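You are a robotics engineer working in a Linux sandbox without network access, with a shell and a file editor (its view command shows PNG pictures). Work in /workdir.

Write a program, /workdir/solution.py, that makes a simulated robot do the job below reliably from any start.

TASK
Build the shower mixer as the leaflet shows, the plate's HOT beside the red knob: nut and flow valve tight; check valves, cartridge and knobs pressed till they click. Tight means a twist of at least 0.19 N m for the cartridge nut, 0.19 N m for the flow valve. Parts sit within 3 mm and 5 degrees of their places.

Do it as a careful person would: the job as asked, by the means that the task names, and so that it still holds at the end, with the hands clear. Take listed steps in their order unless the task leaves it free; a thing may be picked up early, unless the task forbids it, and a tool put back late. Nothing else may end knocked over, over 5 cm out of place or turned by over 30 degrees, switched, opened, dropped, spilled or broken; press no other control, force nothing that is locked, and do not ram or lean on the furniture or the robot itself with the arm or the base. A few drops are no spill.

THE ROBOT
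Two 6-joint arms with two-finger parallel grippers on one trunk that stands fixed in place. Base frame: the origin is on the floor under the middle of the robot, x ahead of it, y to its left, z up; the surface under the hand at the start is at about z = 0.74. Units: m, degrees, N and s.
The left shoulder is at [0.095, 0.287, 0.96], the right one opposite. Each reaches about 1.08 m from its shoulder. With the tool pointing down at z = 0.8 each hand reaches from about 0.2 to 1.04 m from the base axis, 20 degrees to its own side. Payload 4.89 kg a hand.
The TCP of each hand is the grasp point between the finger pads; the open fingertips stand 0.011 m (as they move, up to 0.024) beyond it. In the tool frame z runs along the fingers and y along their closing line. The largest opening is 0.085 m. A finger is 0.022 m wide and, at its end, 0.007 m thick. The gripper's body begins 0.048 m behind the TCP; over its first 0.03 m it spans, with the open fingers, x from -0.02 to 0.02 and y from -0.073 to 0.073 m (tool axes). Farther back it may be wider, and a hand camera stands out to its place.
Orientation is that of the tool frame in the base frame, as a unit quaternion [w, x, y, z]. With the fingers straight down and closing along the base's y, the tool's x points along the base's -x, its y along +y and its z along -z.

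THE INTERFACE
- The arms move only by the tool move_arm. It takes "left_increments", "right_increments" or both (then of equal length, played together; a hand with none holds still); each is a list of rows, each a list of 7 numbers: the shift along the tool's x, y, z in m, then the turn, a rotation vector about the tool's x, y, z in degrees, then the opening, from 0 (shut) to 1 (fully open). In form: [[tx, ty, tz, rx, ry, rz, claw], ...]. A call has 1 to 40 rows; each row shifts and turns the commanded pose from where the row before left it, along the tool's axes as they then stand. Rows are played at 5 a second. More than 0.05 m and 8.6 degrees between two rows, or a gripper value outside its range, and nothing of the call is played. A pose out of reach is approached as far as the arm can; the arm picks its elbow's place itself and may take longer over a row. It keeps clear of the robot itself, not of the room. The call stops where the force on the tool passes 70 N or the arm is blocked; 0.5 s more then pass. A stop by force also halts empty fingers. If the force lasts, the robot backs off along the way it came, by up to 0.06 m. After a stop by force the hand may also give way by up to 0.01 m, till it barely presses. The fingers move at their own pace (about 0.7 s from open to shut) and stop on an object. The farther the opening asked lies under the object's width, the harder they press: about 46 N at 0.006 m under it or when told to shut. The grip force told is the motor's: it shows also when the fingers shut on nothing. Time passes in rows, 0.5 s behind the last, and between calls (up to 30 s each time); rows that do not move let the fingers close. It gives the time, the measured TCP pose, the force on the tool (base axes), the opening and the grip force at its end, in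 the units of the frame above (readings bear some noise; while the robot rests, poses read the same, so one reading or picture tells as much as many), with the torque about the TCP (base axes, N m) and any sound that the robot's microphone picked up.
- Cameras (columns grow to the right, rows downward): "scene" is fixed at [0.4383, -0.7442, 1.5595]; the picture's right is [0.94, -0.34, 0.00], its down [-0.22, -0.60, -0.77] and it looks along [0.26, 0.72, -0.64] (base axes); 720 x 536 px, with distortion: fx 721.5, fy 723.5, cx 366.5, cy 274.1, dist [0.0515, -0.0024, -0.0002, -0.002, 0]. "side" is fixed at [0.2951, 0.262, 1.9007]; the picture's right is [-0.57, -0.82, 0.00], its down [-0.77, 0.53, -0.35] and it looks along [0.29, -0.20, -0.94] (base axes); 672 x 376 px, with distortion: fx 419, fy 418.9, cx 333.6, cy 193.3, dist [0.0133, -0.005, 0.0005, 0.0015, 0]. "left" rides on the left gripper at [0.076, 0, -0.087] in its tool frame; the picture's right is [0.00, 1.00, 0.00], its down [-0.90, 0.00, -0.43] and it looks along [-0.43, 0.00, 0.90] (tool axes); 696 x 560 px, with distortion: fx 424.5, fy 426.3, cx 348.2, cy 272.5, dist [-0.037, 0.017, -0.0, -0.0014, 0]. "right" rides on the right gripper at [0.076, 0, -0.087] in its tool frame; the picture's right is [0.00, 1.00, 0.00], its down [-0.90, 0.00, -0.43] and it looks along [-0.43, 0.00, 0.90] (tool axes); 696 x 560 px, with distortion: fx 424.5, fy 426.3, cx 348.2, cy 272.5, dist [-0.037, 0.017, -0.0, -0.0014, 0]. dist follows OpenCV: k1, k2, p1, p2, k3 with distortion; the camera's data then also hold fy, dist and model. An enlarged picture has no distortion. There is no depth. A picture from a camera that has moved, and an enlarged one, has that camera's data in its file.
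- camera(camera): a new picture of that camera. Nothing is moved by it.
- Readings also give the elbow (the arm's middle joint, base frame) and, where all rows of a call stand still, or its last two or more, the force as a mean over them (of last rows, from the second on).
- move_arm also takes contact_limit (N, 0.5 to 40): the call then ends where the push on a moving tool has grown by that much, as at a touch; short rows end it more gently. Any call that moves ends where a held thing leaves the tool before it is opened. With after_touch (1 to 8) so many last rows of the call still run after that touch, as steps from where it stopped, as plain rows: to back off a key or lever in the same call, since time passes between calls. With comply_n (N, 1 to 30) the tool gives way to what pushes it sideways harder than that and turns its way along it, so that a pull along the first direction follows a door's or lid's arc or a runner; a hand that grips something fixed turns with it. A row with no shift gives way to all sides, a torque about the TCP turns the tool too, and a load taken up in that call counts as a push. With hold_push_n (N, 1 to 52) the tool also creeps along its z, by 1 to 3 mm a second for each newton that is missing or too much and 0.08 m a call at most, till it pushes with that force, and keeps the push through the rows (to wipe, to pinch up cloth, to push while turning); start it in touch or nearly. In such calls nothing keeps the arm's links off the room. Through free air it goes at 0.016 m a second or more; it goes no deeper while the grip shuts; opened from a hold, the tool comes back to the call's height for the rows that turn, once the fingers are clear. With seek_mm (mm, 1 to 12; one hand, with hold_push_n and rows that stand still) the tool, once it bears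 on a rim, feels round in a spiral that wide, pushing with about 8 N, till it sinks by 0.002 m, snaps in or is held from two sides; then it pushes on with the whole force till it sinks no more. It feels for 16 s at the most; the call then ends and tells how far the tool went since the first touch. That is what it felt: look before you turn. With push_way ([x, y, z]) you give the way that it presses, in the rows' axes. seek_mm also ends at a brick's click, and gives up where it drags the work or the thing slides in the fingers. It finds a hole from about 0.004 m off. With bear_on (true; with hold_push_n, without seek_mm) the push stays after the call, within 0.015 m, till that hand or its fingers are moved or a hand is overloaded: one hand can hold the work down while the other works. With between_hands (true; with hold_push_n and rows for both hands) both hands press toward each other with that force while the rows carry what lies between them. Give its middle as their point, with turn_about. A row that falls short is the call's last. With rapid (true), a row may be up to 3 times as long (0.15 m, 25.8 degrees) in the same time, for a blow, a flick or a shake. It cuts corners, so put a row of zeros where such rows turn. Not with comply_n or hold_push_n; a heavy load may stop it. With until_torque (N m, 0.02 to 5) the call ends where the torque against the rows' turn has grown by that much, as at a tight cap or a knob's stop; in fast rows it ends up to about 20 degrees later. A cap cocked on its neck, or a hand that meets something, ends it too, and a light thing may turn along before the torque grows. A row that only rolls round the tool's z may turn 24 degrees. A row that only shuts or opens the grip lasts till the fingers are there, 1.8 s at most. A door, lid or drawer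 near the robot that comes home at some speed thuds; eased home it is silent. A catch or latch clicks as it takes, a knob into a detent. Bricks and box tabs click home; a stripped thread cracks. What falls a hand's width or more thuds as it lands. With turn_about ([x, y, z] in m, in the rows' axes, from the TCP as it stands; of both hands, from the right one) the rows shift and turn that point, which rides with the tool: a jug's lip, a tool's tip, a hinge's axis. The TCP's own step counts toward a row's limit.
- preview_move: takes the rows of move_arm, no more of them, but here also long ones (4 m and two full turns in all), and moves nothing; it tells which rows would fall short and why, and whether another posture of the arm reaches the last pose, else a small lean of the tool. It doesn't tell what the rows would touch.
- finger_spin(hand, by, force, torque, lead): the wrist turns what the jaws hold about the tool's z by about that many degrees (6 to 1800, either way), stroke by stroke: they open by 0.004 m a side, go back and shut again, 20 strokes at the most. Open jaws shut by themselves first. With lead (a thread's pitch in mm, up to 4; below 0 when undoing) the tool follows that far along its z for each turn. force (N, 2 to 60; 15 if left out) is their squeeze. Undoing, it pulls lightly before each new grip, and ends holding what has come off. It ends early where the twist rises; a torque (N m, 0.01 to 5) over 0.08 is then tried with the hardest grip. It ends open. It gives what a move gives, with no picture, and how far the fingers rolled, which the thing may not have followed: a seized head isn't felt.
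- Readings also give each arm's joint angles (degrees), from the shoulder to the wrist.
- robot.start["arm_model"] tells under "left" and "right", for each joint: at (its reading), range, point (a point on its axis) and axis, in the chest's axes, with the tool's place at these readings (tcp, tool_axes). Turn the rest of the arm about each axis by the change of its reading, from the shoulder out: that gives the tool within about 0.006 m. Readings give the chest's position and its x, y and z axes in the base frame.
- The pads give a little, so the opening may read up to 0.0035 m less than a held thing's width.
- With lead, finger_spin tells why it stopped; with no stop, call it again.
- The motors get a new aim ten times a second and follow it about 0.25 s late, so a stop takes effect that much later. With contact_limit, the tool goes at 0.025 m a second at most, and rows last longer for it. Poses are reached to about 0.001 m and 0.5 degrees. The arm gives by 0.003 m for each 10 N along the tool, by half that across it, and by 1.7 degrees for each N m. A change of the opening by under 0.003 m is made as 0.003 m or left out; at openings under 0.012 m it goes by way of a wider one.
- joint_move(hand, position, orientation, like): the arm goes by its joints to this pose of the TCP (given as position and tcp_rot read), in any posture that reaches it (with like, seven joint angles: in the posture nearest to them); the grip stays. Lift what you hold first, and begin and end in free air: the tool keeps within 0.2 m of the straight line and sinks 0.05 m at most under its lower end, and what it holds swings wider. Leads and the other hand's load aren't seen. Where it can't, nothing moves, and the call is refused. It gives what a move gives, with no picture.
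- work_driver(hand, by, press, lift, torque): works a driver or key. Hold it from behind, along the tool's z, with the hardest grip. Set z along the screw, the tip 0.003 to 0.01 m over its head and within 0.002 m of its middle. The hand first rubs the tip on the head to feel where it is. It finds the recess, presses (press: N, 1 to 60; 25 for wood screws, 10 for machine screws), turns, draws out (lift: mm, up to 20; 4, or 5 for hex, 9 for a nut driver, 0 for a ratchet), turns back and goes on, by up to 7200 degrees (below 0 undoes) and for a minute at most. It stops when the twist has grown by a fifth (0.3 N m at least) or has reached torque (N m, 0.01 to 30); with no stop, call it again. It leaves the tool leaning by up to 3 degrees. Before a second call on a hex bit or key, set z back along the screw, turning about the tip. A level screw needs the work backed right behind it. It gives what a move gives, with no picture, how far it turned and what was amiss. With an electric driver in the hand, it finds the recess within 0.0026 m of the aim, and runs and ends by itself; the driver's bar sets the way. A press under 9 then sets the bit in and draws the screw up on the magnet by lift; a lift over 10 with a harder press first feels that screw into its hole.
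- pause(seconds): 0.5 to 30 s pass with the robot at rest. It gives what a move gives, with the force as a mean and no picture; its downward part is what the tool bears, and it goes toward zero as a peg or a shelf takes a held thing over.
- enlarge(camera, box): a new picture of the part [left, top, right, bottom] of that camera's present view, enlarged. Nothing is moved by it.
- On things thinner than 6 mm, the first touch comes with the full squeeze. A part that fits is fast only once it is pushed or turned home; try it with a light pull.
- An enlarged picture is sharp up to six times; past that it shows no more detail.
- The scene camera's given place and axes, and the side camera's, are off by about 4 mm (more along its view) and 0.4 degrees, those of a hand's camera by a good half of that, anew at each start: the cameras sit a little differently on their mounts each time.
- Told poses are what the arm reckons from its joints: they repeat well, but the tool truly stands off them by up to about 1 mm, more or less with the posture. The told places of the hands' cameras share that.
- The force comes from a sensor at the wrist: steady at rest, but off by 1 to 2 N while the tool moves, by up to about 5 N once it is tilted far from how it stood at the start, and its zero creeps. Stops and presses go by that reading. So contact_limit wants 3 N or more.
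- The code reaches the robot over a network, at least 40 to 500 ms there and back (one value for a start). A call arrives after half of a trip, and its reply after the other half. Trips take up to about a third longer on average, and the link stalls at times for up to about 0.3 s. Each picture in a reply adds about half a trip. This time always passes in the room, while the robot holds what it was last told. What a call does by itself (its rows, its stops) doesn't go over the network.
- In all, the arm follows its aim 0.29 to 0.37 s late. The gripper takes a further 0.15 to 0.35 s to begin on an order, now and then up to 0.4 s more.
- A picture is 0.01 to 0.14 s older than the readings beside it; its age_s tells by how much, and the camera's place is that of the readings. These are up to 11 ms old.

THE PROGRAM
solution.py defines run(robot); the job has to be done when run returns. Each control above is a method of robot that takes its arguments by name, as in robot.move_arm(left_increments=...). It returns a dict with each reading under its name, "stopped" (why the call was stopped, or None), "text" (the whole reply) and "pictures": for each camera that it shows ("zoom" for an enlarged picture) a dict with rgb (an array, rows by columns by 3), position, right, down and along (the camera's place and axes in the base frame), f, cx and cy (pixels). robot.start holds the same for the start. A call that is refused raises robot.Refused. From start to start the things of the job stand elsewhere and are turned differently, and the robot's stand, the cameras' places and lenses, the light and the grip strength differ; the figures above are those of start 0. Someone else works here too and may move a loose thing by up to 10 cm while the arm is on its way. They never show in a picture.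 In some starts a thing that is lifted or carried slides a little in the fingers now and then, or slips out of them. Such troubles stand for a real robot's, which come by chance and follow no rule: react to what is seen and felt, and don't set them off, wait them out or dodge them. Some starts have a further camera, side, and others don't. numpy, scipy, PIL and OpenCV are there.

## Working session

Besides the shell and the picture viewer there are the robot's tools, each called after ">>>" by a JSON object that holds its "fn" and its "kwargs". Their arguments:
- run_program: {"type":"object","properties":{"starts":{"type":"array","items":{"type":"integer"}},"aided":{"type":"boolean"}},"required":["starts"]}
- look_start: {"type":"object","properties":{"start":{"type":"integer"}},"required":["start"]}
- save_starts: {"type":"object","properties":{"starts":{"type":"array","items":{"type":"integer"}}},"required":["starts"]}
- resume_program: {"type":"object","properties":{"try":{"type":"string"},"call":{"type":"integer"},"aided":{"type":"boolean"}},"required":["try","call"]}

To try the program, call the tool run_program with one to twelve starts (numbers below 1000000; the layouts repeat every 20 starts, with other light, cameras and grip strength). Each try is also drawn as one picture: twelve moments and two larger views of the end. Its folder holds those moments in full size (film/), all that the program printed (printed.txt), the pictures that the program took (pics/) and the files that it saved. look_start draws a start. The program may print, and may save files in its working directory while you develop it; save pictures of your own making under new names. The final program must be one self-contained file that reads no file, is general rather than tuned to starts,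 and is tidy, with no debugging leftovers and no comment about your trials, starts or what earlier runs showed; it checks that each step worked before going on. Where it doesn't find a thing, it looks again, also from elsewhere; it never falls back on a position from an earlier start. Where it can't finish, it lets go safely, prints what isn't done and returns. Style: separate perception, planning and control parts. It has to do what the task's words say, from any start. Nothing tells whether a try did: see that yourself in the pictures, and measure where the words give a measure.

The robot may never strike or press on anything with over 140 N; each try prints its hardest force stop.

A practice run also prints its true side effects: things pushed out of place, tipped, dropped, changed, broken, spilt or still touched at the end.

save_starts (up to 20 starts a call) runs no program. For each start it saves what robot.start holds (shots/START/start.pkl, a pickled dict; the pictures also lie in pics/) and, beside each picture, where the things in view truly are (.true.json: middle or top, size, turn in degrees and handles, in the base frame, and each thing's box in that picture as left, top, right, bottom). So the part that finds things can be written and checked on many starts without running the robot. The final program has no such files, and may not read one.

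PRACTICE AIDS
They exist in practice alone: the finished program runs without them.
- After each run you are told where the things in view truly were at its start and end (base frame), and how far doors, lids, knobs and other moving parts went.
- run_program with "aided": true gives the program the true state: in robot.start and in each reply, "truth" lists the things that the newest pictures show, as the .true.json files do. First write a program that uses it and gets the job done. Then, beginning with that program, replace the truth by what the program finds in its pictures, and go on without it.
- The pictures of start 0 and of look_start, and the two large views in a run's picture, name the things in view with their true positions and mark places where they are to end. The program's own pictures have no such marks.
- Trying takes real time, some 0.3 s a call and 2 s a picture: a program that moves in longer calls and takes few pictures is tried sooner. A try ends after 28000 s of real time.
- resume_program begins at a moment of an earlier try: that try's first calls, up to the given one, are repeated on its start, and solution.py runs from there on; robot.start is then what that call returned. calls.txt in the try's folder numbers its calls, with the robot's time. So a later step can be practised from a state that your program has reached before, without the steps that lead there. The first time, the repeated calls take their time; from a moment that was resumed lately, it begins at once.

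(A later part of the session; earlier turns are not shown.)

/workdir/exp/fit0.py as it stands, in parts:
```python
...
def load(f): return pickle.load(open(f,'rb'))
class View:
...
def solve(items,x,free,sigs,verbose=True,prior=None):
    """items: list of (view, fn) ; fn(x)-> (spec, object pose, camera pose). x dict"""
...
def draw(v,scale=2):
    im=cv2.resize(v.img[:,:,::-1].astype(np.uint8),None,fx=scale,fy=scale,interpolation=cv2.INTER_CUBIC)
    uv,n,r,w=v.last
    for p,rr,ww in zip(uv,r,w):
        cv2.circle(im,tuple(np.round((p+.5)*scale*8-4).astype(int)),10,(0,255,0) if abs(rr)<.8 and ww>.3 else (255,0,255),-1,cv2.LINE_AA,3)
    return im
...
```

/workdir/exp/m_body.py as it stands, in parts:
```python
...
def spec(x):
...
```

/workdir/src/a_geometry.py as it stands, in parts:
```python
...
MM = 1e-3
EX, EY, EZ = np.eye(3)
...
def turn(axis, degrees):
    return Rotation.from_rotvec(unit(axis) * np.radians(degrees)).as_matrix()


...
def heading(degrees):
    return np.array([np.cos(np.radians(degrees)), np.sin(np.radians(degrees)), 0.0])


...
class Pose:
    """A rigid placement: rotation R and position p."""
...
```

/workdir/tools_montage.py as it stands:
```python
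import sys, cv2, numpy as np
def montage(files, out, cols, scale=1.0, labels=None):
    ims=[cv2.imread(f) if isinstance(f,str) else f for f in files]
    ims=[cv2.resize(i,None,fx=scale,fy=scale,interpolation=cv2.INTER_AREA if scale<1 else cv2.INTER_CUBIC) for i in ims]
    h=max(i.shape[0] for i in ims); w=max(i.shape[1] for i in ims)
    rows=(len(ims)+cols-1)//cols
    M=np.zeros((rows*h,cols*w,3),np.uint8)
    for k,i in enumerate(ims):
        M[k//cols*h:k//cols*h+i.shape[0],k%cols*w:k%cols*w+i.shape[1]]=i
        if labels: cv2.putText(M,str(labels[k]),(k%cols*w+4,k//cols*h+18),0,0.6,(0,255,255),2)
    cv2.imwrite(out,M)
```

View /workdir/tmp/m1.png

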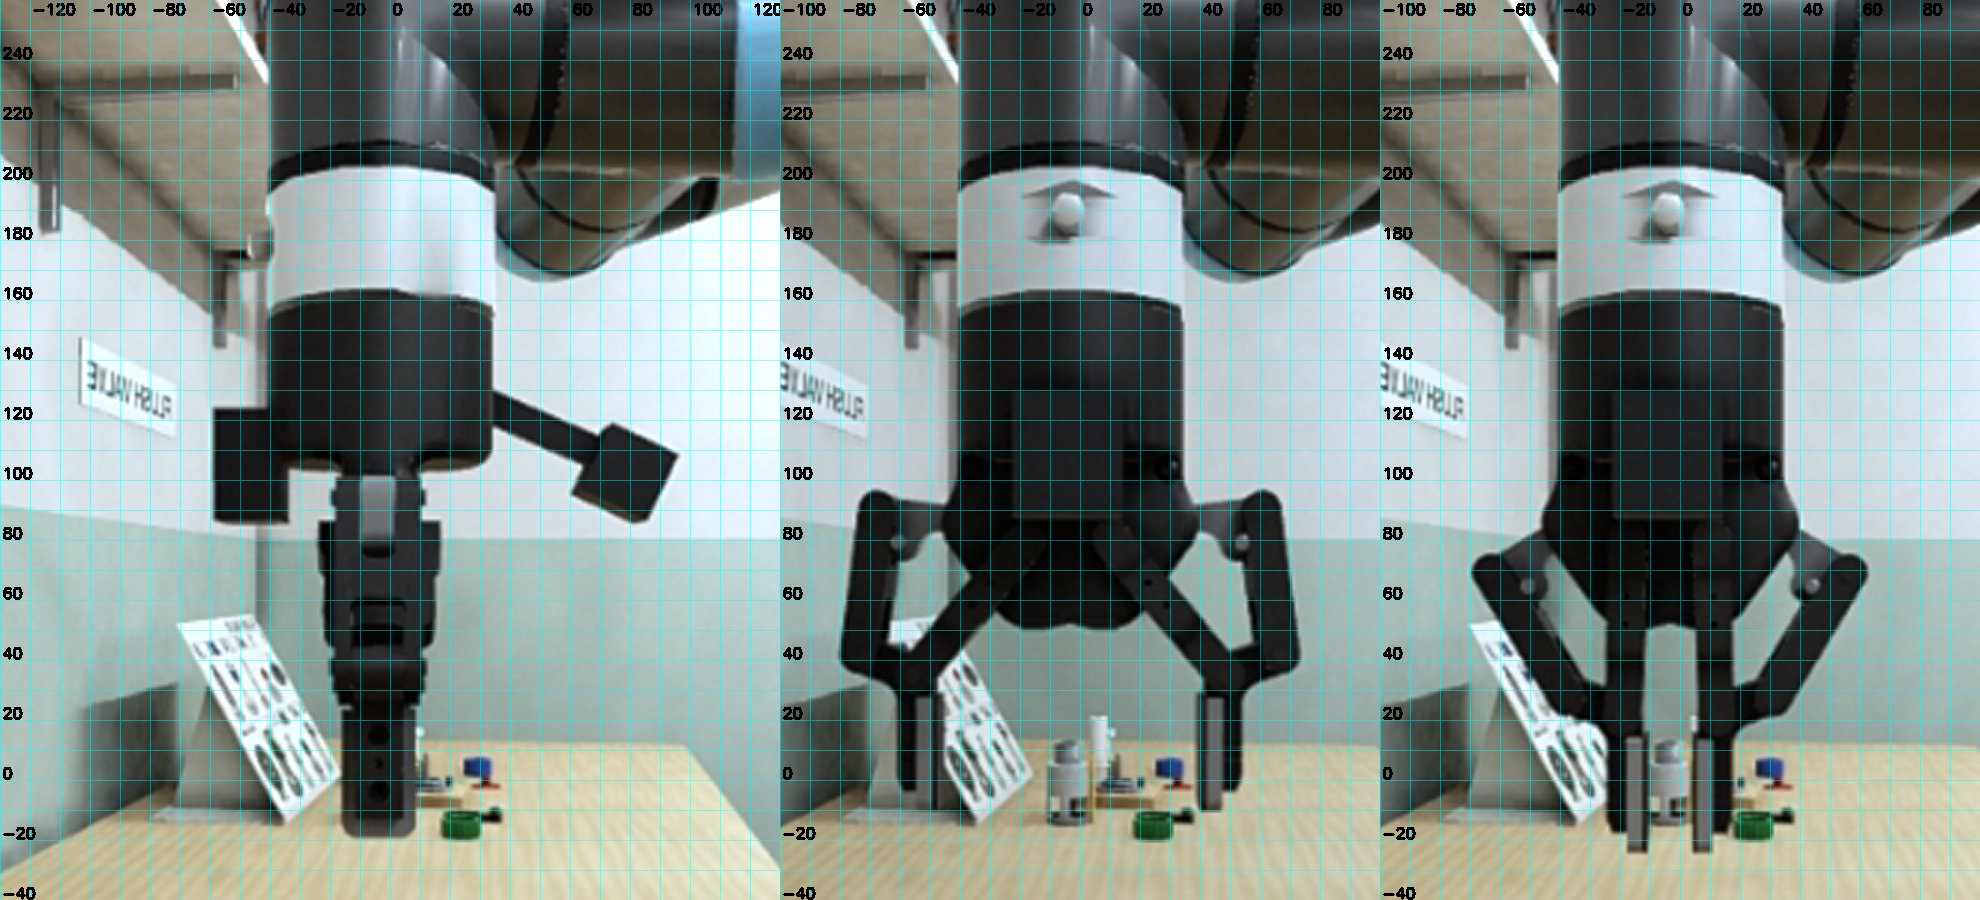

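```bash
cd /workdir/runs/004_start0; grep -m1 "stopped in" printed.txt | cut -c100-700; cd ../../exp; cat > m_parts.py <<'E'
from fit0 import *
import sys
B='/workdir/runs/004_start0/'
def get(name,n):
    vs=[]
    for i in range(n):
        p=load(B+f'{name}{i}.pkl'); v=View(p); v.base=v.told@Pose(*p['fix']); vs.append(v)
    return vs
def run(name,n,spec,x,stages,hex=False):
    vs=get(name,n)
    for i in range(1,n):
        for k in 'xy': x[f'v{i}{k}']=0.
    def fn(i):
        def f(x):
            R=turn(EZ,x['yaw'])@turn(EY,x['tilt'])@turn(EZ,x.get('roll',0))
            return spec(type('o',(),x)),Pose(np.array([x['X'],x['Y'],x['Z']])*MM,R)@Pose([0,0,-x['mid']*MM]),vs[i].base@Pose([x.get(f'v{i}'+k,0)*MM for k in 'xyz'])
        return f
    items=[(v,fn(i)) for i,v in enumerate(vs)]
    vv=[f'v{i}{k}' for i in range(1,n) for k in 'xy']
    print('==',name)
    for k,(free,sigs) in enumerate(stages):
        x=solve(items,x,[f for f in free.split() if f!='vv']+(vv if 'vv' in free else []),sigs,k==len(stages)-1)
    return [draw(v,1) for v in vs]
def lathe(poly,circles,walls): return dict(lathes=[(0,0,poly)],circles=[(n,0,0,r,h) for n,r,h in circles],walls=[(n,0,0,r,a,b) for n,r,a,b in walls])
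ims=[]
def blue(g): return lathe([(0,0),(g.rb,0),(g.r,g.cb),(g.r,g.ht),(g.rt,g.H),(0,g.H)],
   [('bot',g.rb,0),('cb',g.r,g.cb),('o1',g.ro,g.o1),('o2',g.ro,g.o2),('ht',g.r,g.ht),('top',g.rt,g.H),('white',g.rw,g.H+.1),('dot',g.rd,g.H+.1)],[('w',g.r,g.o2+1,g.ht),('w0',g.r,g.cb,g.o1)])
ims+=run('blue',3,blue,dict(X=651,Y=-146,Z=747.3,yaw=-146+180-90+180,tilt=90,mid=11.3,r=6.6,rb=5.4,cb=1.2,ro=6.8,o1=4.2,o2=5.8,ht=21.3,rt=5.7,H=22.3,rw=4.2,rd=1.5)|{'yaw':124},
   [('X Y Z yaw',[12,10,6,4,3]),('X Y Z yaw r o1 o2 H ht cb vv',[3,3,2]),('X Y Z yaw r o1 o2 H ht cb rb rt ro rw rd vv',[2,2,1.5,1.5])])
def cart(g):
    C=[('bot',g.rb,0),('cb',g.r,g.cb),('sh',g.r,g.hs),('n0',g.rn,g.hs+.6),('n1',g.rn,g.hn),('n2',g.rn2,g.hn+1),('top',g.rt,g.H),('st',4.9,g.hst)]
    for k,o in enumerate((g.oa,g.ob,g.oc)): C+=[(f'o{k}',g.ro,o-g.ow),(f'o{k}',g.ro,o+g.ow)]
    C+=[('b',g.r,b) for b in (g.b1,g.b2,g.b3,g.b4)]
    return lathe([(0,0),(g.rb,0),(g.r,g.cb),(g.r,g.hs),(g.r-.6,g.hs+.6),(g.rn,g.hs+.6),(g.rn,g.hn),(g.rn2,g.hn+1),(g.rs,g.hn+1),(g.rs,g.H-1),(g.rt,g.H),(0,g.H)],C,
      [('w',g.r,g.b1,g.b2),('w',g.r,g.b3,g.b4),('wn',g.rn,g.hs+1,g.hn),('ws',g.rs,g.hn+1.5,g.hn+5),('wp',g.rp,g.hn+7,g.H-2)])
ims+=run('cart',3,cart,dict(X=496,Y=61,Z=753.6,yaw=178,tilt=90,mid=36,r=13.05,rb=11.8,cb=1.3,hs=33.3,rn=9,hn=51,rn2=8,rt=3.5,H=72,hst=70.8,oa=4,ob=16.4,oc=28.9,ow=.8,ro=13.2,b1=6.5,b2=14,b3=19,b4=26.3,rs=4.4,rp=4.9),
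   [('X Y Z yaw',[8,6,4,3]),('X Y Z yaw vv oa ob oc b1 b2 b3 b4 hs hn H',[3,3,2]),('X Y Z yaw tilt vv oa ob oc b1 b2 b3 b4 hs hn H r rn rs rp ow ro rb cb rn2 rt',[2,1.5,1.5])])
montage(ims,'/workdir/tmp/m1.png',3,0.95); ims=[]
def flow(g):
    S=lathe([(0,0),(g.rb,0),(g.r,g.cb),(g.r,g.t0),(g.rth,g.t0),(g.rth,g.h0),(g.rh*.866,g.h0),(g.rh*.866,g.h1),(g.rn,g.h1),(g.rn,g.hn),(g.rn2,g.hn+1),(g.rs,g.hn+1),(g.rs,g.H-1),(g.rt,g.H),(0,g.H)],
      [('bot',g.rb,0),('cb',g.r,g.cb),('o1',g.ro,g.o1),('o2',g.ro,g.o2),('n0',g.rn,g.h1),('n1',g.rn,g.hn),('n2',g.rn2,g.hn+1),('top',g.rt,g.H),('s0',g.rs,g.hn+1)],
      [('w',g.r,g.o2,g.t0),('wt',g.rth,g.t0,g.h0),('wn',g.rn,g.h1,g.hn),('ws',g.rs,g.hn+1.5,g.hn+5),('wp',g.rp,g.hn+7,g.H-2)])
    c=[g.rh*heading(60*k) for k in range(7)]; S['lines']=[]
    for k in range(6): S['lines']+=[('hx0',c[k]+g.h0*EZ,c[k+1]+g.h0*EZ),('hx1',c[k]+g.h1*EZ,c[k+1]+g.h1*EZ),('hxv',c[k]+g.h0*EZ,c[k]+g.h1*EZ)]
    return S
ims+=run('flow',4,flow,dict(X=642,Y=-44,Z=759.6,yaw=130,tilt=80,roll=0,mid=33,r=12,rb=10.8,cb=1.2,t0=10,rth=12.8,h0=22,h1=33.5,rh=19.6,rn=9,hn=44.5,rn2=8,rs=4.4,rp=4.9,rt=3.5,H=66,ro=12.2,o1=2.6,o2=4.4),
   [('X Y Z yaw tilt',[8,6,4]),('X Y Z yaw tilt roll',[8,6,4,3]),('X Y Z yaw tilt roll vv h0 h1 rh hn H o1 o2',[4,3,3,2]),('X Y Z yaw tilt roll vv h0 h1 rh hn H o1 o2 r rth rn rs rp ro rb cb rn2 rt',[2,1.5,1.5])])
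def plate(g):
    S=dict(lathes=[],circles=[],walls=[],lines=[],boxes=[((-g.a,-g.b,0),(g.a,g.b,g.t))])
    for s in(-1,1):
        y=s*g.by
        S['lathes']+=[(g.ox,y,[(g.ri,g.t),(g.ri,g.H-.5),(g.ri+.5,g.H),(g.ro-1,g.H),(g.ro,g.hc),(g.ro,g.t)])]
        S['circles']+=[('in',g.ox,y,g.ri,g.H-.3),('out',g.ox,y,g.ro,g.hc),('base',g.ox,y,g.ro,g.t),('top',g.ox,y,g.rt,g.H)]
        S['lines']+=[('ea',(s*g.a,-g.b,g.t),(s*g.a,g.b,g.t)),('eb',(-g.a,s*g.b,g.t),(g.a,s*g.b,g.t))]
        for xx in (g.l0,g.l1): S['lines']+=[('lx',(xx,s*g.m0,g.t),(xx,s*g.m1,g.t))]
        for yy in (g.m0,g.m1): S['lines']+=[('ly',(g.l0,s*yy,g.t),(g.l1,s*yy,g.t))]
    return S
ims+=run('plate',2,plate,dict(X=829,Y=-212,Z=740.6,yaw=-42,tilt=0,mid=0,a=55,b=95,t=3,by=48,ox=0,ri=26,ro=29.5,rt=28.5,H=14,hc=13,l0=-49,l1=-35,m0=10,m1=86),
   [('X Y yaw',[6,4,3]),('X Y yaw l0 l1 m0 m1 ox',[6,4,3]),('X Y Z yaw vv a b l0 l1 m0 m1 ox by ri ro rt hc H',[2,2,1.5,1])])
montage(ims,'/workdir/tmp/m2.png',3,0.95); ims=[]
def nut(g): return lathe([(17,0),(g.r,0),(g.r,g.hc),(g.rt,g.H),(g.ri,g.H),(g.ri,g.H-3),(17,g.H-3)],[('bot',g.r,0),('hc',g.r,g.hc),('top',g.rt,g.H),('in',g.ri,g.hi)],[('w',g.rw,2,g.hc-2)])
ims+=run('nut',3,nut,dict(X=408,Y=338,Z=740,yaw=0,tilt=0,mid=0,r=22,hc=20.8,rt=20.8,H=22,ri=9.6,hi=21.7,rw=22.3),[('X Y Z',[8,6,4,3]),('X Y Z vv r hc rt H ri hi rw',[3,2,1.5,1.5])])
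def sleeve(g): return lathe([(24,0),(g.r,0),(g.r,g.hs),(g.r2,g.hs2),(g.r2,g.hc),(g.rt,g.H),(g.ri,g.H),(g.ri,g.hs),(24,g.hs)],[('bot',g.r,0),('hs',g.r,g.hs),('hs2',g.r2,g.hs2),('hc',g.r2,g.hc),('top',g.rt,g.H),('in',g.ri,g.hi)],[('w',g.r,2,g.hs),('w2',g.r2,g.hs2,g.hc)])
ims+=run('sleeve',3,sleeve,dict(X=657,Y=442,Z=740,yaw=0,tilt=0,mid=0,r=28,hs=34,hs2=35,r2=25.5,hc=57,rt=24.6,H=58,ri=23,hi=58),[('X Y Z',[6,4,3]),('X Y Z hs hs2 r2 ri',[8,6,4,3]),('X Y Z vv r hs hs2 r2 hc rt H ri hi',[3,2,1.5,1.5])])
def knob(g): return lathe([(0,0),(g.r0,0),(g.r0,g.h0),(g.r,g.h0),(g.r,g.hc),(g.rt,g.H),(0,g.H)],[('bot',g.r0,0),('h0',g.r,g.h0),('hc',g.r,g.hc),('top',g.rt,g.H),('wo',g.wo,g.hw),('wi',g.wi,g.hw)],[('w',g.rw,g.h0+2,g.hc-2),('w0',g.r0,0,g.h0)])
ims+=run('rknob',3,knob,dict(X=762,Y=339,Z=740,yaw=0,tilt=0,mid=0,r0=21,h0=7,r=21,hc=31.5,rt=18.8,H=34,wo=15.5,wi=14,hw=34,rw=21.6),[('X Y Z',[8,6,4,3]),('X Y Z wo wi h0 hc',[4,3,3]),('X Y Z vv r0 h0 r hc rt H wo wi hw rw',[3,2,1.5,1.5])])
montage(ims,'/workdir/tmp/m3.png',3,0.8)
E
python3 m_parts.py
```

```text
 g=0.3 stop=stopped in row 15 (right hand): the force on the tool changed by as much as was asked; the commanded pose now lies on the row's line, as far along as the tool got ["stopped in row 15 (right hand): the force on the tool changed by as much as was asked; the commanded pose now lies on the row's line, as far along as the tool got"]
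== blue
X=651.95(0.01) Y=-145.17(0.01) Z=745.22(0.18) yaw=124.14(0.02) r=6.77(0.01) o1=3.39(0.01) o2=5.73(0.01) H=22.35(0.02) ht=21.47(0.02) cb=1.19(0.01) rb=6.12(0.04) rt=5.93(0.01) ro=6.81(0.01) rw=4.24(0.00) rd=1.35(0.01) v1x=-0.03(0.00) v1y=-1.78(0.14) v2x=0.25(0.01) v2y=-1.63(0.13)
   bot n113 in0.46 m0.07 | cb n121 in0.12 m-0.13 | o1 n123 in0.79 m0.01 | o2 n123 in0.15 m-0.09 | ht n154 in0.69 m0.06 | top n168 in0.69 m-0.35 | white n197 in0.72 m-0.10 | dot n216 in0.68 m-0.38 | w n72 in1.00 m-0.04 | w0 n72 in0.76 m0.03
== cart
X=497.00(0.01) Y=61.32(0.01) Z=753.69(0.04) yaw=178.16(0.01) tilt=90.10(0.01) oa=4.44(0.01) ob=16.44(0.01) oc=28.93(0.01) b1=6.91(0.01) b2=13.97(0.01) b3=18.91(0.01) b4=25.96(0.01) hs=33.32(0.01) hn=50.94(0.01) H=71.90(0.01) r=13.08(0.00) rn=9.03(0.01) rs=4.37(0.01) rp=4.98(0.01) ow=0.73(0.00) ro=13.03(0.01) rb=12.00(0.02) cb=1.24(0.01) rn2=7.97(0.01) rt=3.40(0.01) v1x=-0.22(0.00) v1y=0.12(0.03) v2x=-0.12(0.01) v2y=0.16(0.03)
   bot n92 in0.92 m-0.12 | cb n113 in0.91 m0.08 | sh n136 in0.64 m0.08 | n0 n117 in0.63 m0.11 | n1 n142 in0.61 m-0.04 | n2 n143 in0.88 m0.01 | top n158 in0.84 m0.00 | st n166 in0.48 m0.10 | o0 n222 in0.97 m0.00 | o1 n222 in0.96 m-0.00 | o2 n222 in0.92 m0.00 | b n452 in0.95 m-0.01 | w n144 in0.92 m-0.09 | wn n72 in1.00 m0.01 | ws n72 in0.83 m0.01 | wp n72 in0.82 m0.12
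== flow
X=642.77(0.01) Y=-44.12(0.01) Z=757.25(0.13) yaw=130.06(0.01) tilt=79.53(0.01) roll=-0.10(0.01) h0=23.27(0.02) h1=35.04(0.02) rh=20.15(0.01) hn=45.31(0.02) H=66.42(0.03) o1=2.97(0.01) o2=5.11(0.01) r=12.29(0.01) rth=12.99(0.01) rn=9.04(0.01) rs=4.41(0.01) rp=5.01(0.01) ro=12.30(0.01) rb=11.27(0.02) cb=1.01(0.01) rn2=8.00(0.01) rt=3.40(0.01) v1x=-0.36(0.00) v1y=-1.56(0.09) v2x=-0.24(0.01) v2y=-0.89(0.08) v3x=-0.23(0.01) v3y=-0.98(0.06)
   bot n136 in0.95 m-0.04 | cb n160 in0.82 m-0.00 | o1 n153 in0.68 m-0.04 | o2 n150 in0.95 m-0.01 | n0 n117 in0.12 m0.08 | n1 n189 in0.80 m-0.10 | n2 n210 in0.93 m0.01 | top n251 in0.81 m0.00 | s0 n124 in0.84 m0.06 | w n66 in0.92 m0.00 | wt n68 in0.76 m0.01 | wn n86 in0.78 m-0.06 | ws n84 in0.92 m0.02 | wp n96 in0.91 m0.07 | hx1 n451 in0.74 m0.00 | hx0 n339 in0.15 m-0.03 | hxv n371 in0.88 m-0.04
== plate
X=828.46(0.02) Y=-212.04(0.02) Z=740.70(0.12) yaw=-41.55(0.01) a=54.98(0.03) b=94.58(0.04) l0=-47.63(0.03) l1=-34.55(0.03) m0=10.03(0.01) m1=85.98(0.03) ox=0.36(0.03) by=47.94(0.02) ri=26.06(0.01) ro=29.37(0.01) rt=28.31(0.01) hc=12.92(0.03) H=13.90(0.02) v1x=-0.43(0.01) v1y=0.20(0.09)
   in n288 in0.95 m0.01 | out n288 in0.93 m0.01 | base n118 in0.88 m-0.04 | top n288 in0.92 m0.00 | ea n96 in0.73 m0.01 | eb n96 in1.00 m-0.10 | lx n192 in1.00 m0.07 | ly n192 in1.00 m0.06
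== nut
X=408.16(0.00) Y=338.11(0.01) Z=739.19(0.21) r=22.51(0.02) hc=20.23(0.02) rt=21.29(0.02) H=21.49(0.02) ri=9.69(0.01) hi=21.18(0.02) rw=22.47(0.02) v1x=-0.10(0.01) v1y=-0.58(0.12) v2x=-0.15(0.01) v2y=-0.80(0.14)
   hc n216 in0.96 m0.03 | top n216 in0.88 m0.00 | in n216 in0.67 m-0.02 | bot n71 in0.49 m0.01 | w n48 in0.81 m0.02
== sleeve
X=656.63(0.01) Y=441.59(0.01) Z=739.64(0.11) r=28.02(0.01) hs=33.53(0.02) hs2=34.12(0.02) r2=25.65(0.01) hc=56.95(0.02) rt=24.72(0.01) H=57.92(0.02) ri=23.17(0.01) hi=57.61(0.02) v1x=-0.17(0.01) v1y=-0.20(0.06) v2x=-0.26(0.01) v2y=-0.34(0.10)
   hs n138 in0.57 m-0.15 | hc n190 in0.91 m-0.03 | top n216 in0.94 m-0.03 | in n216 in0.79 m0.01 | bot n69 in0.93 m0.05 | hs2 n72 in0.76 m0.05 | w n48 in0.56 m-0.14 | w2 n48 in0.85 m-0.00
== rknob
X=762.03(0.00) Y=339.15(0.00) Z=739.06(0.13) r0=21.33(0.01) h0=7.68(0.02) r=21.36(0.01) hc=32.57(0.02) rt=18.95(0.02) H=34.49(0.02) wo=16.09(0.01) wi=14.47(0.01) hw=34.42(0.02) rw=22.00(0.01) v1x=-0.16(0.01) v1y=-0.27(0.07) v2x=0.03(0.01) v2y=-0.72(0.11)
   hc n196 in0.87 m-0.05 | top n216 in0.07 m0.08 | wo n216 in0.97 m-0.02 | wi n216 in1.00 m-0.00 | bot n72 in0.28 m-0.50 | h0 n71 in0.39 m0.22 | w n48 in0.67 m0.28 | w0 n48 in0.46 m0.19
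```

View /workdir/tmp/m1.png

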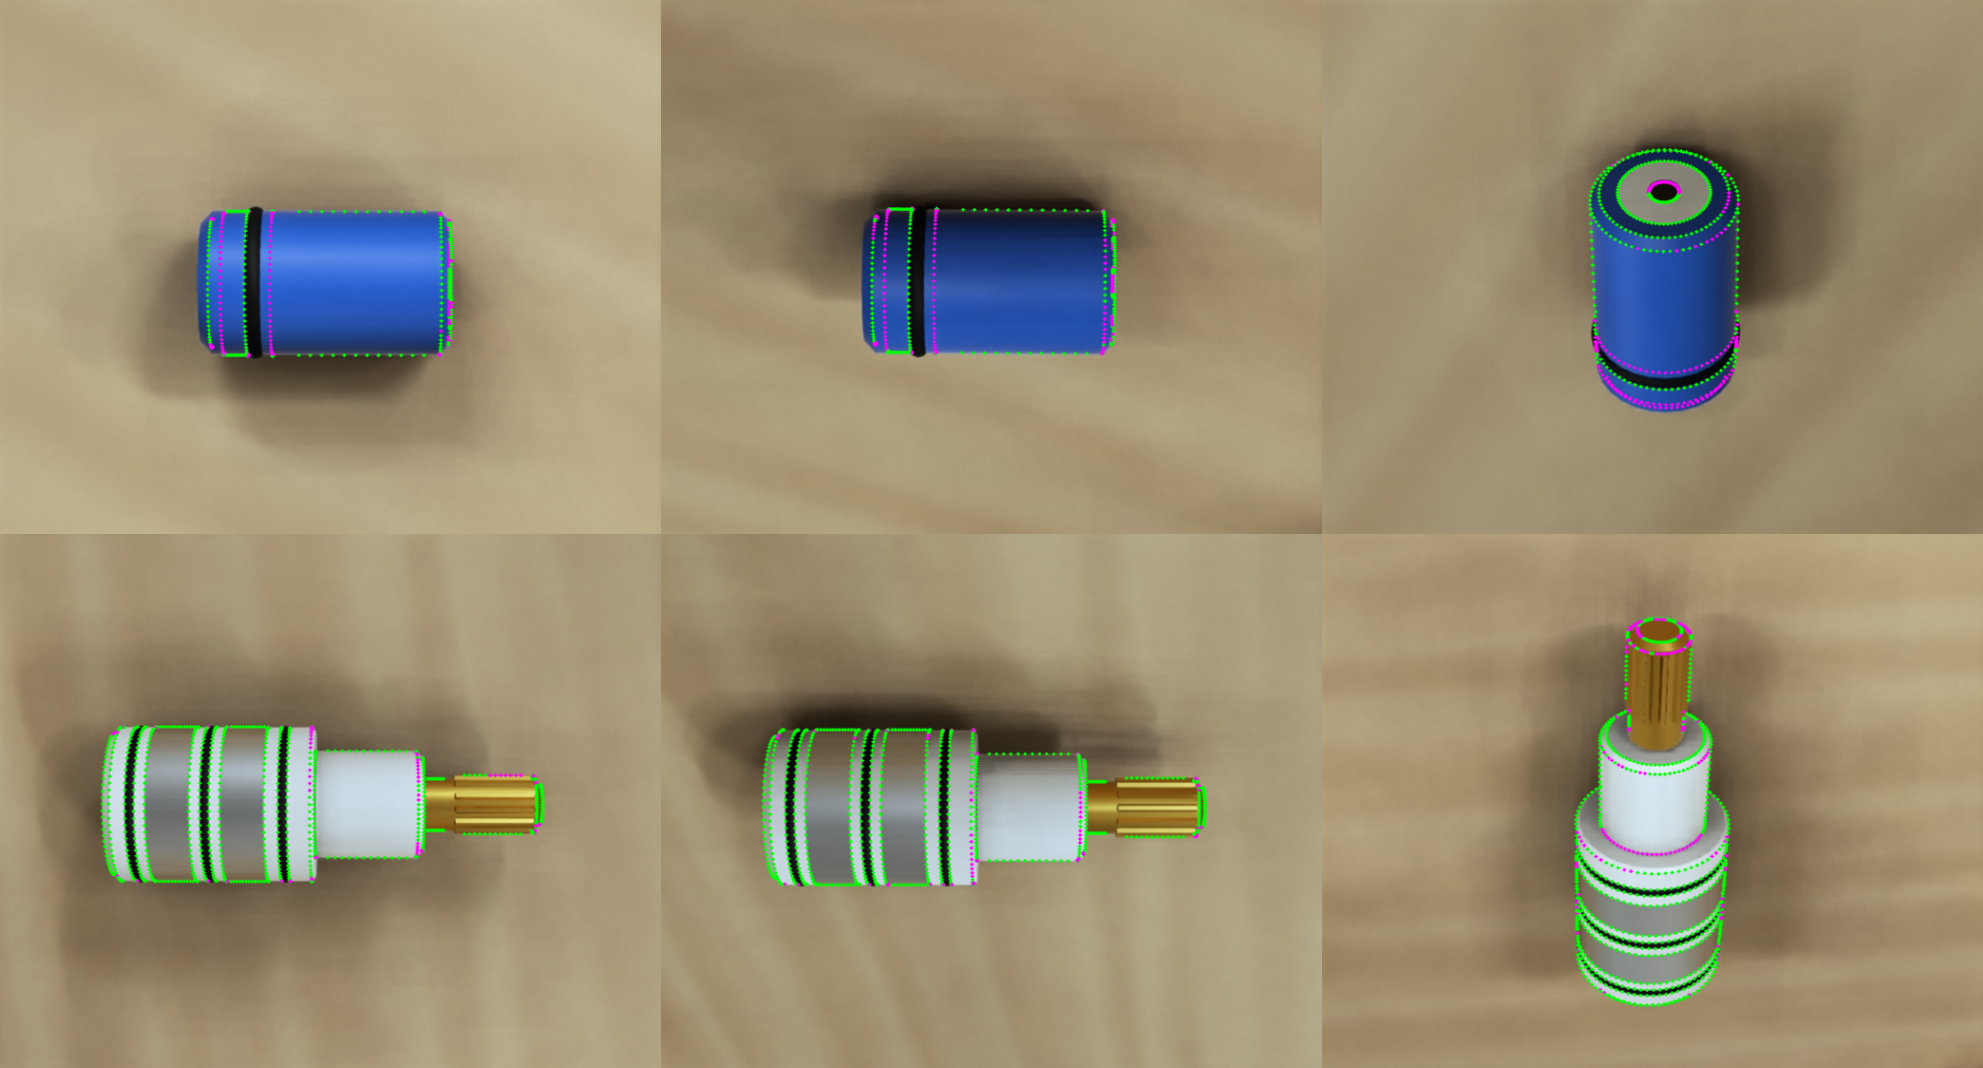

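View /workdir/tmp/m2.png

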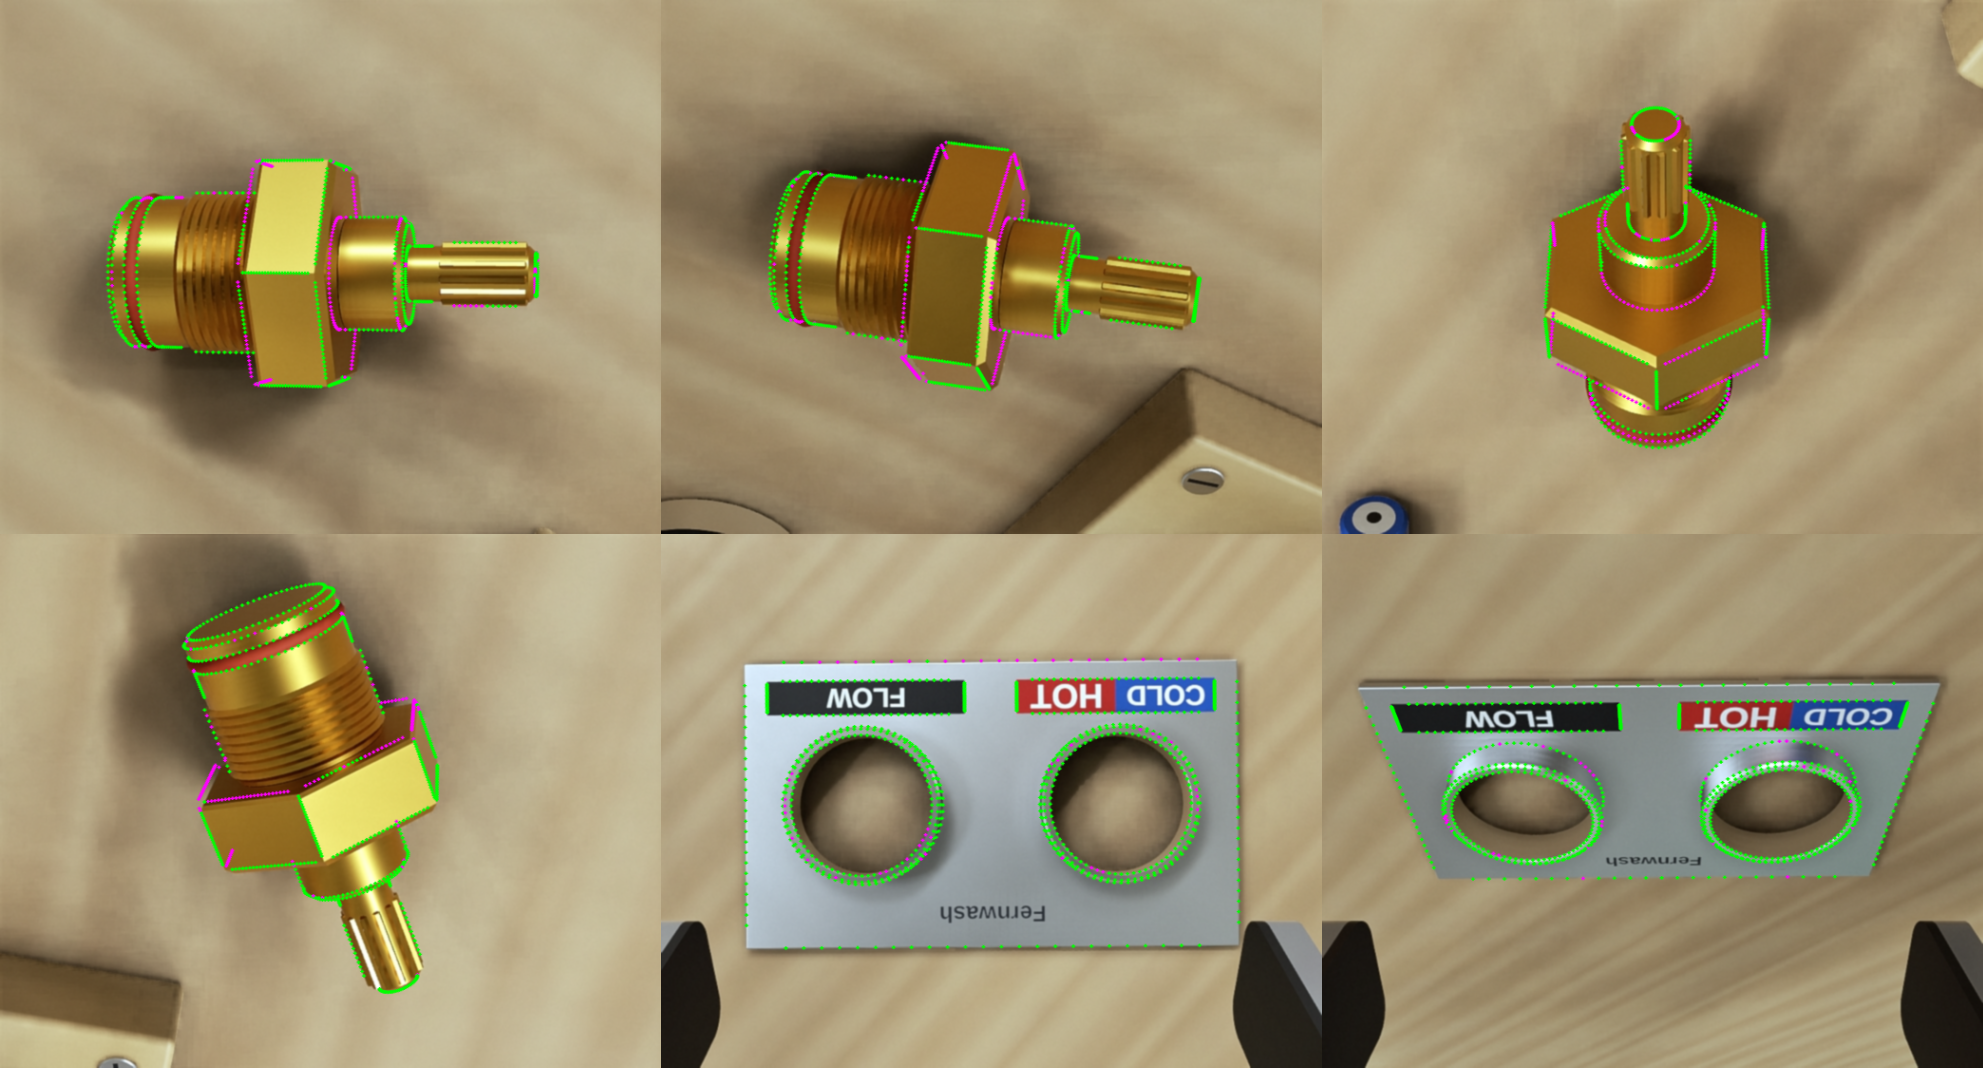

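View /workdir/tmp/m3.png

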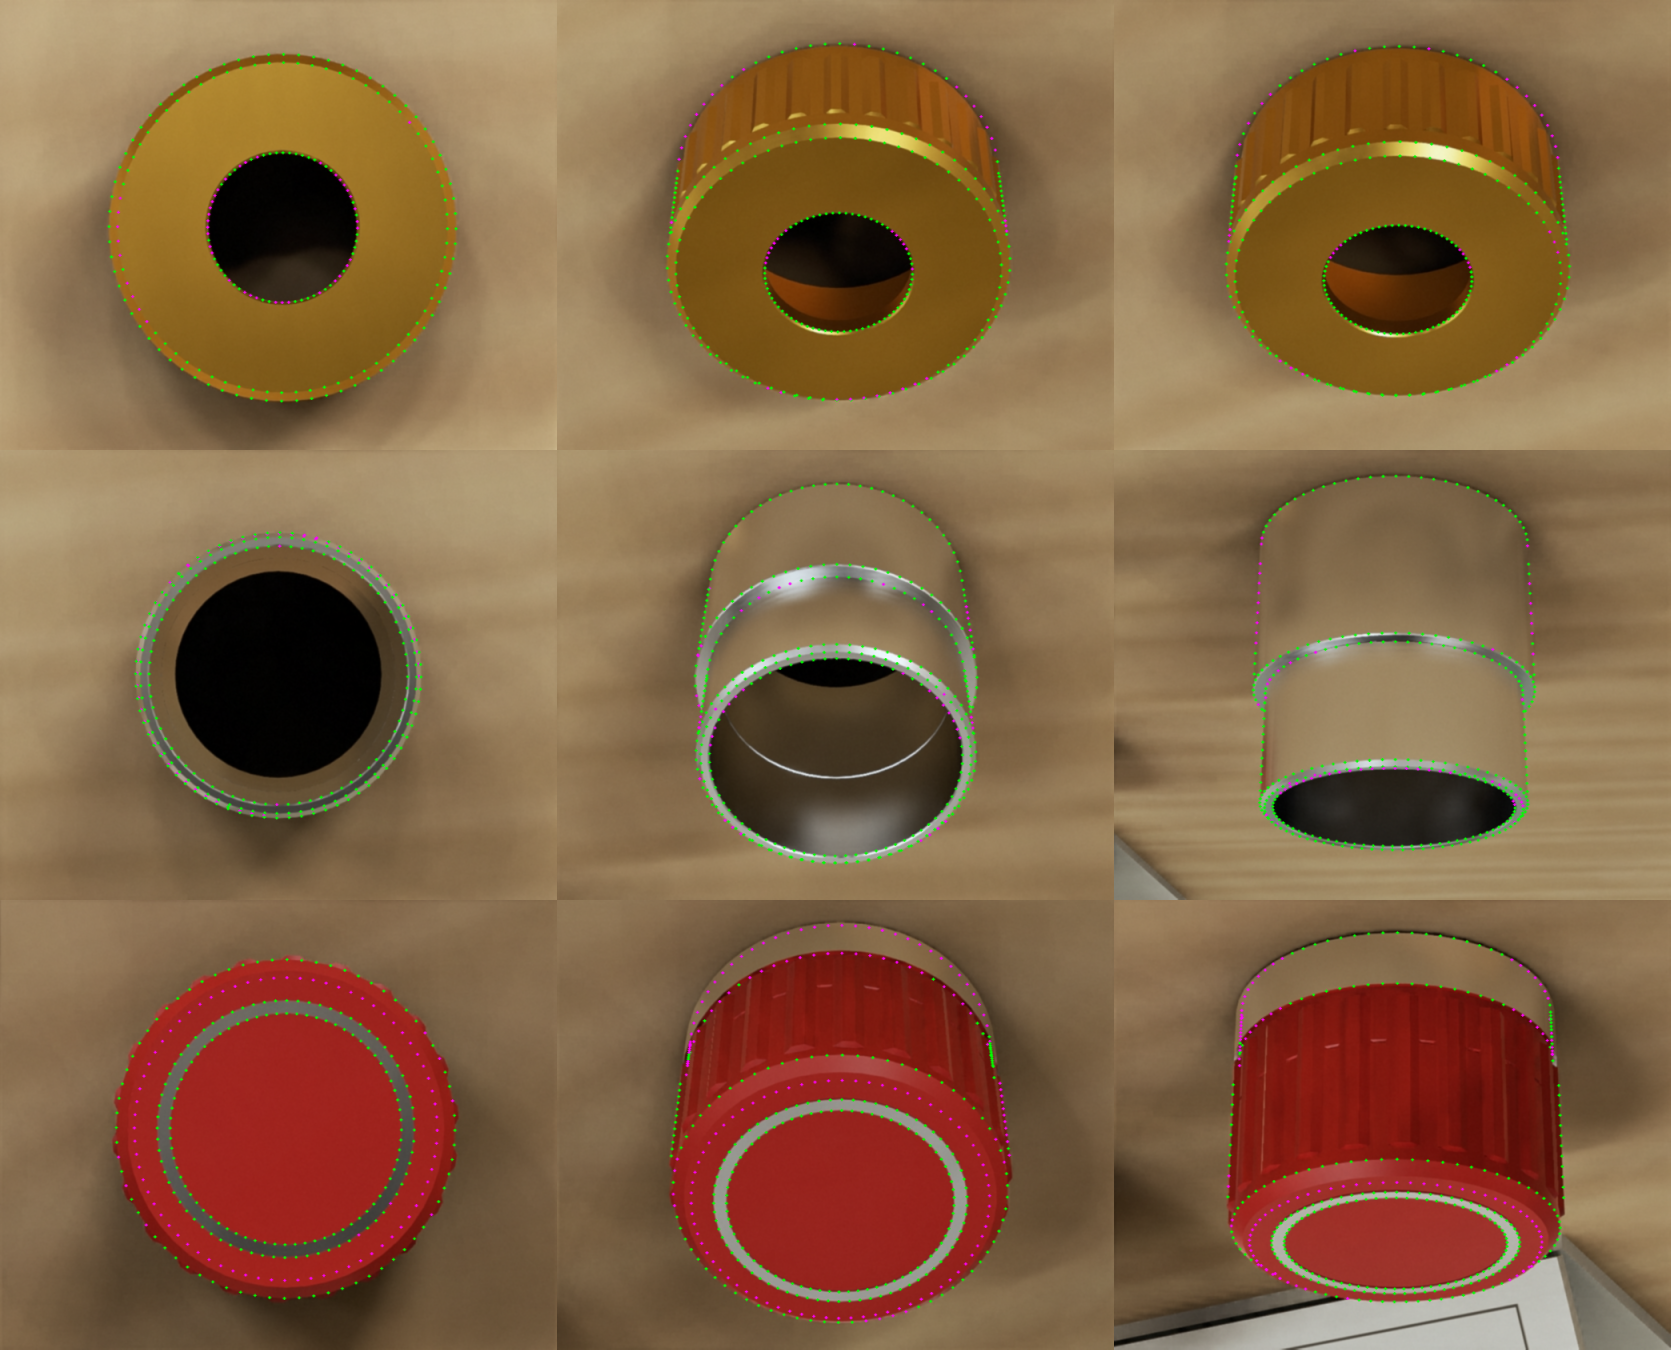

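```bash
cd /workdir/exp; python3 - <<'E'
src=open('m_parts.py').read()
head=src.split("ims=[]\n")[0]
exec(head)
ims=[]
def blue(g): return lathe([(0,0),(g.rb,0),(g.r,g.cb),(g.r,g.ht),(g.rt,g.H),(0,g.H)],
   [('bot',g.rb,0),('cb',g.r,g.cb),('o1',g.ro,g.o1),('o2',g.ro,g.o2),('ht',g.r,g.ht),('top',g.rt,g.H),('white',g.rw,g.hw),('dot',g.rd,g.hd)],[('w',g.r,g.o2+1,g.ht),('w0',g.r,g.cb,g.o1)])
ims+=run('blue',3,blue,dict(X=651.7,Y=-145.2,Z=747.3,yaw=124.1,tilt=90,mid=11.6,r=6.7,rb=5.5,cb=1.2,ro=6.75,o1=4.3,o2=5.7,ht=22.1,rt=5.9,H=23,rw=4.2,rd=1.35,hw=23.1,hd=23.3),
   [('X Y yaw vv',[4,3,3]),('X Y yaw r o1 o2 H ht cb rb rt ro rw rd hw hd vv',[3,2,2,1.5,1.5])])
def flow(g):
    S=lathe([(0,0),(g.rb,0),(g.r,g.cb),(g.r,g.t0),(g.rth,g.t0),(g.rth,g.h0),(g.rh*.866,g.h0),(g.rh*.866,g.h2),(g.rn,g.h2),(g.rn,g.hn),(g.rn2,g.hn+1),(g.rs,g.hn+1),(g.rs,g.H-1),(g.rt,g.H),(0,g.H)],
      [('bot',g.rb,0),('cb',g.r,g.cb),('o1',g.ro,g.o1),('o2',g.ro,g.o2),('n0',g.rn,g.h2),('n1',g.rn,g.hn),('n2',g.rn2,g.hn+1),('top',g.rt,g.H),('s0',g.rs,g.hn+1),('t0',g.r+.2,g.t0)],
      [('w',g.r,g.o2,g.t0),('wt',g.rth,g.t0,g.h0),('wn',g.rn,g.h2,g.hn),('ws',g.rs,g.hn+1.5,g.hn+5),('wp',g.rp,g.hn+7,g.H-2)])
    c=[g.rh*heading(60*k) for k in range(7)]; e=[g.rh2*heading(60*k) for k in range(7)]; S['lines']=[]
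    for k in range(6): S['lines']+=[('hx0',c[k]+g.h0*EZ,c[k+1]+g.h0*EZ),('hx1',c[k]+g.h1*EZ,c[k+1]+g.h1*EZ),('hx2',e[k]+g.h2*EZ,e[k+1]+g.h2*EZ),('hxv',c[k]+g.h0*EZ,c[k]+g.h1*EZ)]
    return S
ims+=run('flow',4,flow,dict(X=642.6,Y=-44.1,Z=759.3,yaw=130,tilt=79.6,roll=0,mid=33,r=12.2,rb=11.2,cb=1,t0=11,rth=12.9,h0=24,h1=34.8,h2=36,rh=20,rh2=18.7,rn=9,hn=45,rn2=8,rs=4.4,rp=5,rt=3.4,H=66,ro=12.2,o1=3,o2=5),
   [('X Y yaw tilt vv',[3,2]),('X Y yaw tilt roll vv h0 h1 h2 rh rh2 hn H o1 o2 r rth rn rs rp ro rb cb rn2 rt t0',[2,1.5,1.5])])[:3]
def knob(g): return lathe([(0,0),(g.r0,0),(g.r0,g.h0),(g.r,g.h0),(g.r,g.hc),(g.rt,g.H),(0,g.H)],[('bot',g.r0,g.hb),('h0',g.r0,g.h0),('hc',g.r,g.hc),('top',g.rt,g.H),('wo',g.wo,g.hw),('wi',g.wi,g.hw)],[('w',g.rw,g.h0+2,g.hc-2),('w0',g.r0,0,g.h0)])
K=dict(Z=740,yaw=0,tilt=0,mid=0,r0=21.6,hb=0,h0=7,r=21.3,hc=32,rt=19.7,H=33.7,wo=16,wi=14.4,hw=33.8,rw=22)
run('rknob',3,knob,K|dict(X=762,Y=339.1),[('X Y vv',[4,3,3]),('X Y vv r0 hb h0 r hc rt H wo wi hw rw',[3,2,1.5,1.5])])
ims+=run('bknob',2,knob,K|dict(X=767,Y=-24,Z=740.6),[('X Y vv',[6,4,3,3]),('X Y vv r0 hb h0 r hc rt H wo wi hw rw',[3,2,1.5,1.5])])
montage(ims,'/workdir/tmp/m1.png',4,0.7)
E
```

```text
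== blue
X=652.23(0.00) Y=-145.61(0.00) yaw=124.11(0.01) r=6.71(0.00) o1=4.31(0.01) o2=5.75(0.01) H=23.09(0.01) ht=22.26(0.01) cb=1.02(0.01) rb=5.76(0.01) rt=5.89(0.01) ro=6.71(0.01) rw=4.21(0.00) rd=1.47(0.00) hw=23.25(0.01) hd=23.41(0.01) v1x=-0.00(0.00) v1y=-0.21(0.01) v2x=0.23(0.01) v2y=-0.20(0.00)
   bot n103 in0.77 m-0.04 | cb n122 in0.80 m0.01 | o1 n122 in0.75 m-0.02 | o2 n122 in0.89 m0.03 | ht n154 in0.67 m0.06 | top n164 in0.80 m-0.04 | white n201 in0.70 m-0.12 | dot n216 in0.85 m-0.06 | w n72 in0.99 m-0.00 | w0 n72 in0.81 m0.03
== flow
X=642.57(0.01) Y=-43.91(0.01) yaw=130.05(0.01) tilt=79.53(0.01) roll=-0.08(0.01) h0=24.09(0.01) h1=34.76(0.01) h2=35.97(0.01) rh=20.01(0.00) rh2=18.78(0.01) hn=44.95(0.01) H=65.93(0.01) o1=2.94(0.01) o2=5.06(0.01) r=12.20(0.01) rth=12.88(0.01) rn=8.97(0.01) rs=4.38(0.01) rp=4.98(0.01) ro=12.21(0.01) rb=11.17(0.02) cb=1.00(0.01) rn2=7.95(0.01) rt=3.38(0.01) t0=10.99(0.01) v1x=-0.35(0.00) v1y=-0.15(0.00) v2x=-0.28(0.00) v2y=0.36(0.00) v3x=-0.23(0.00) v3y=0.05(0.00)
   bot n138 in0.94 m-0.03 | cb n160 in0.84 m0.02 | o1 n155 in0.67 m-0.12 | o2 n153 in0.94 m0.07 | n0 n116 in0.78 m0.03 | n1 n187 in0.76 m-0.09 | n2 n209 in0.94 m-0.01 | top n251 in0.78 m-0.01 | s0 n123 in0.85 m0.08 | t0 n90 in0.88 m-0.05 | w n72 in0.83 m-0.04 | wt n68 in0.71 m-0.11 | wn n84 in0.86 m-0.04 | ws n84 in0.92 m0.00 | wp n96 in0.91 m0.05 | hx2 n398 in0.91 m0.01 | hx0 n336 in0.39 m0.01 | hx1 n350 in0.84 m0.02 | hxv n366 in0.92 m-0.03
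== rknob
X=762.03(0.00) Y=339.15(0.00) r0=22.00(0.01) hb=-0.47(0.09) h0=7.16(0.09) r=21.37(0.01) hc=31.60(0.09) rt=19.85(0.01) H=33.13(0.09) wo=16.09(0.01) wi=14.47(0.01) hw=33.46(0.09) rw=22.02(0.01) v1x=-0.16(0.00) v1y=-0.29(0.05) v2x=0.05(0.01) v2y=-0.74(0.08)
   hc n193 in0.85 m-0.03 | top n216 in0.83 m0.01 | wo n216 in0.98 m-0.03 | wi n216 in1.00 m-0.00 | bot n72 in0.93 m0.02 | h0 n78 in0.83 m0.00 | w n48 in0.69 m0.45 | w0 n48 in0.71 m-0.36
== bknob
X=768.03(0.01) Y=-24.21(0.01) r0=22.00(0.01) hb=-0.69(0.11) h0=6.94(0.10) r=21.37(0.01) hc=31.42(0.10) rt=19.86(0.01) H=32.97(0.10) wo=16.10(0.01) wi=14.49(0.01) hw=33.28(0.10) rw=22.04(0.01) v1x=-0.22(0.01) v1y=-0.71(0.08)
   bot n58 in0.81 m-0.05 | h0 n64 in0.84 m0.02 | hc n126 in0.82 m-0.00 | top n144 in0.58 m0.01 | wo n144 in1.00 m-0.02 | wi n144 in1.00 m0.02 | w n24 in1.00 m-0.15 | w0 n24 in0.96 m-0.14
```

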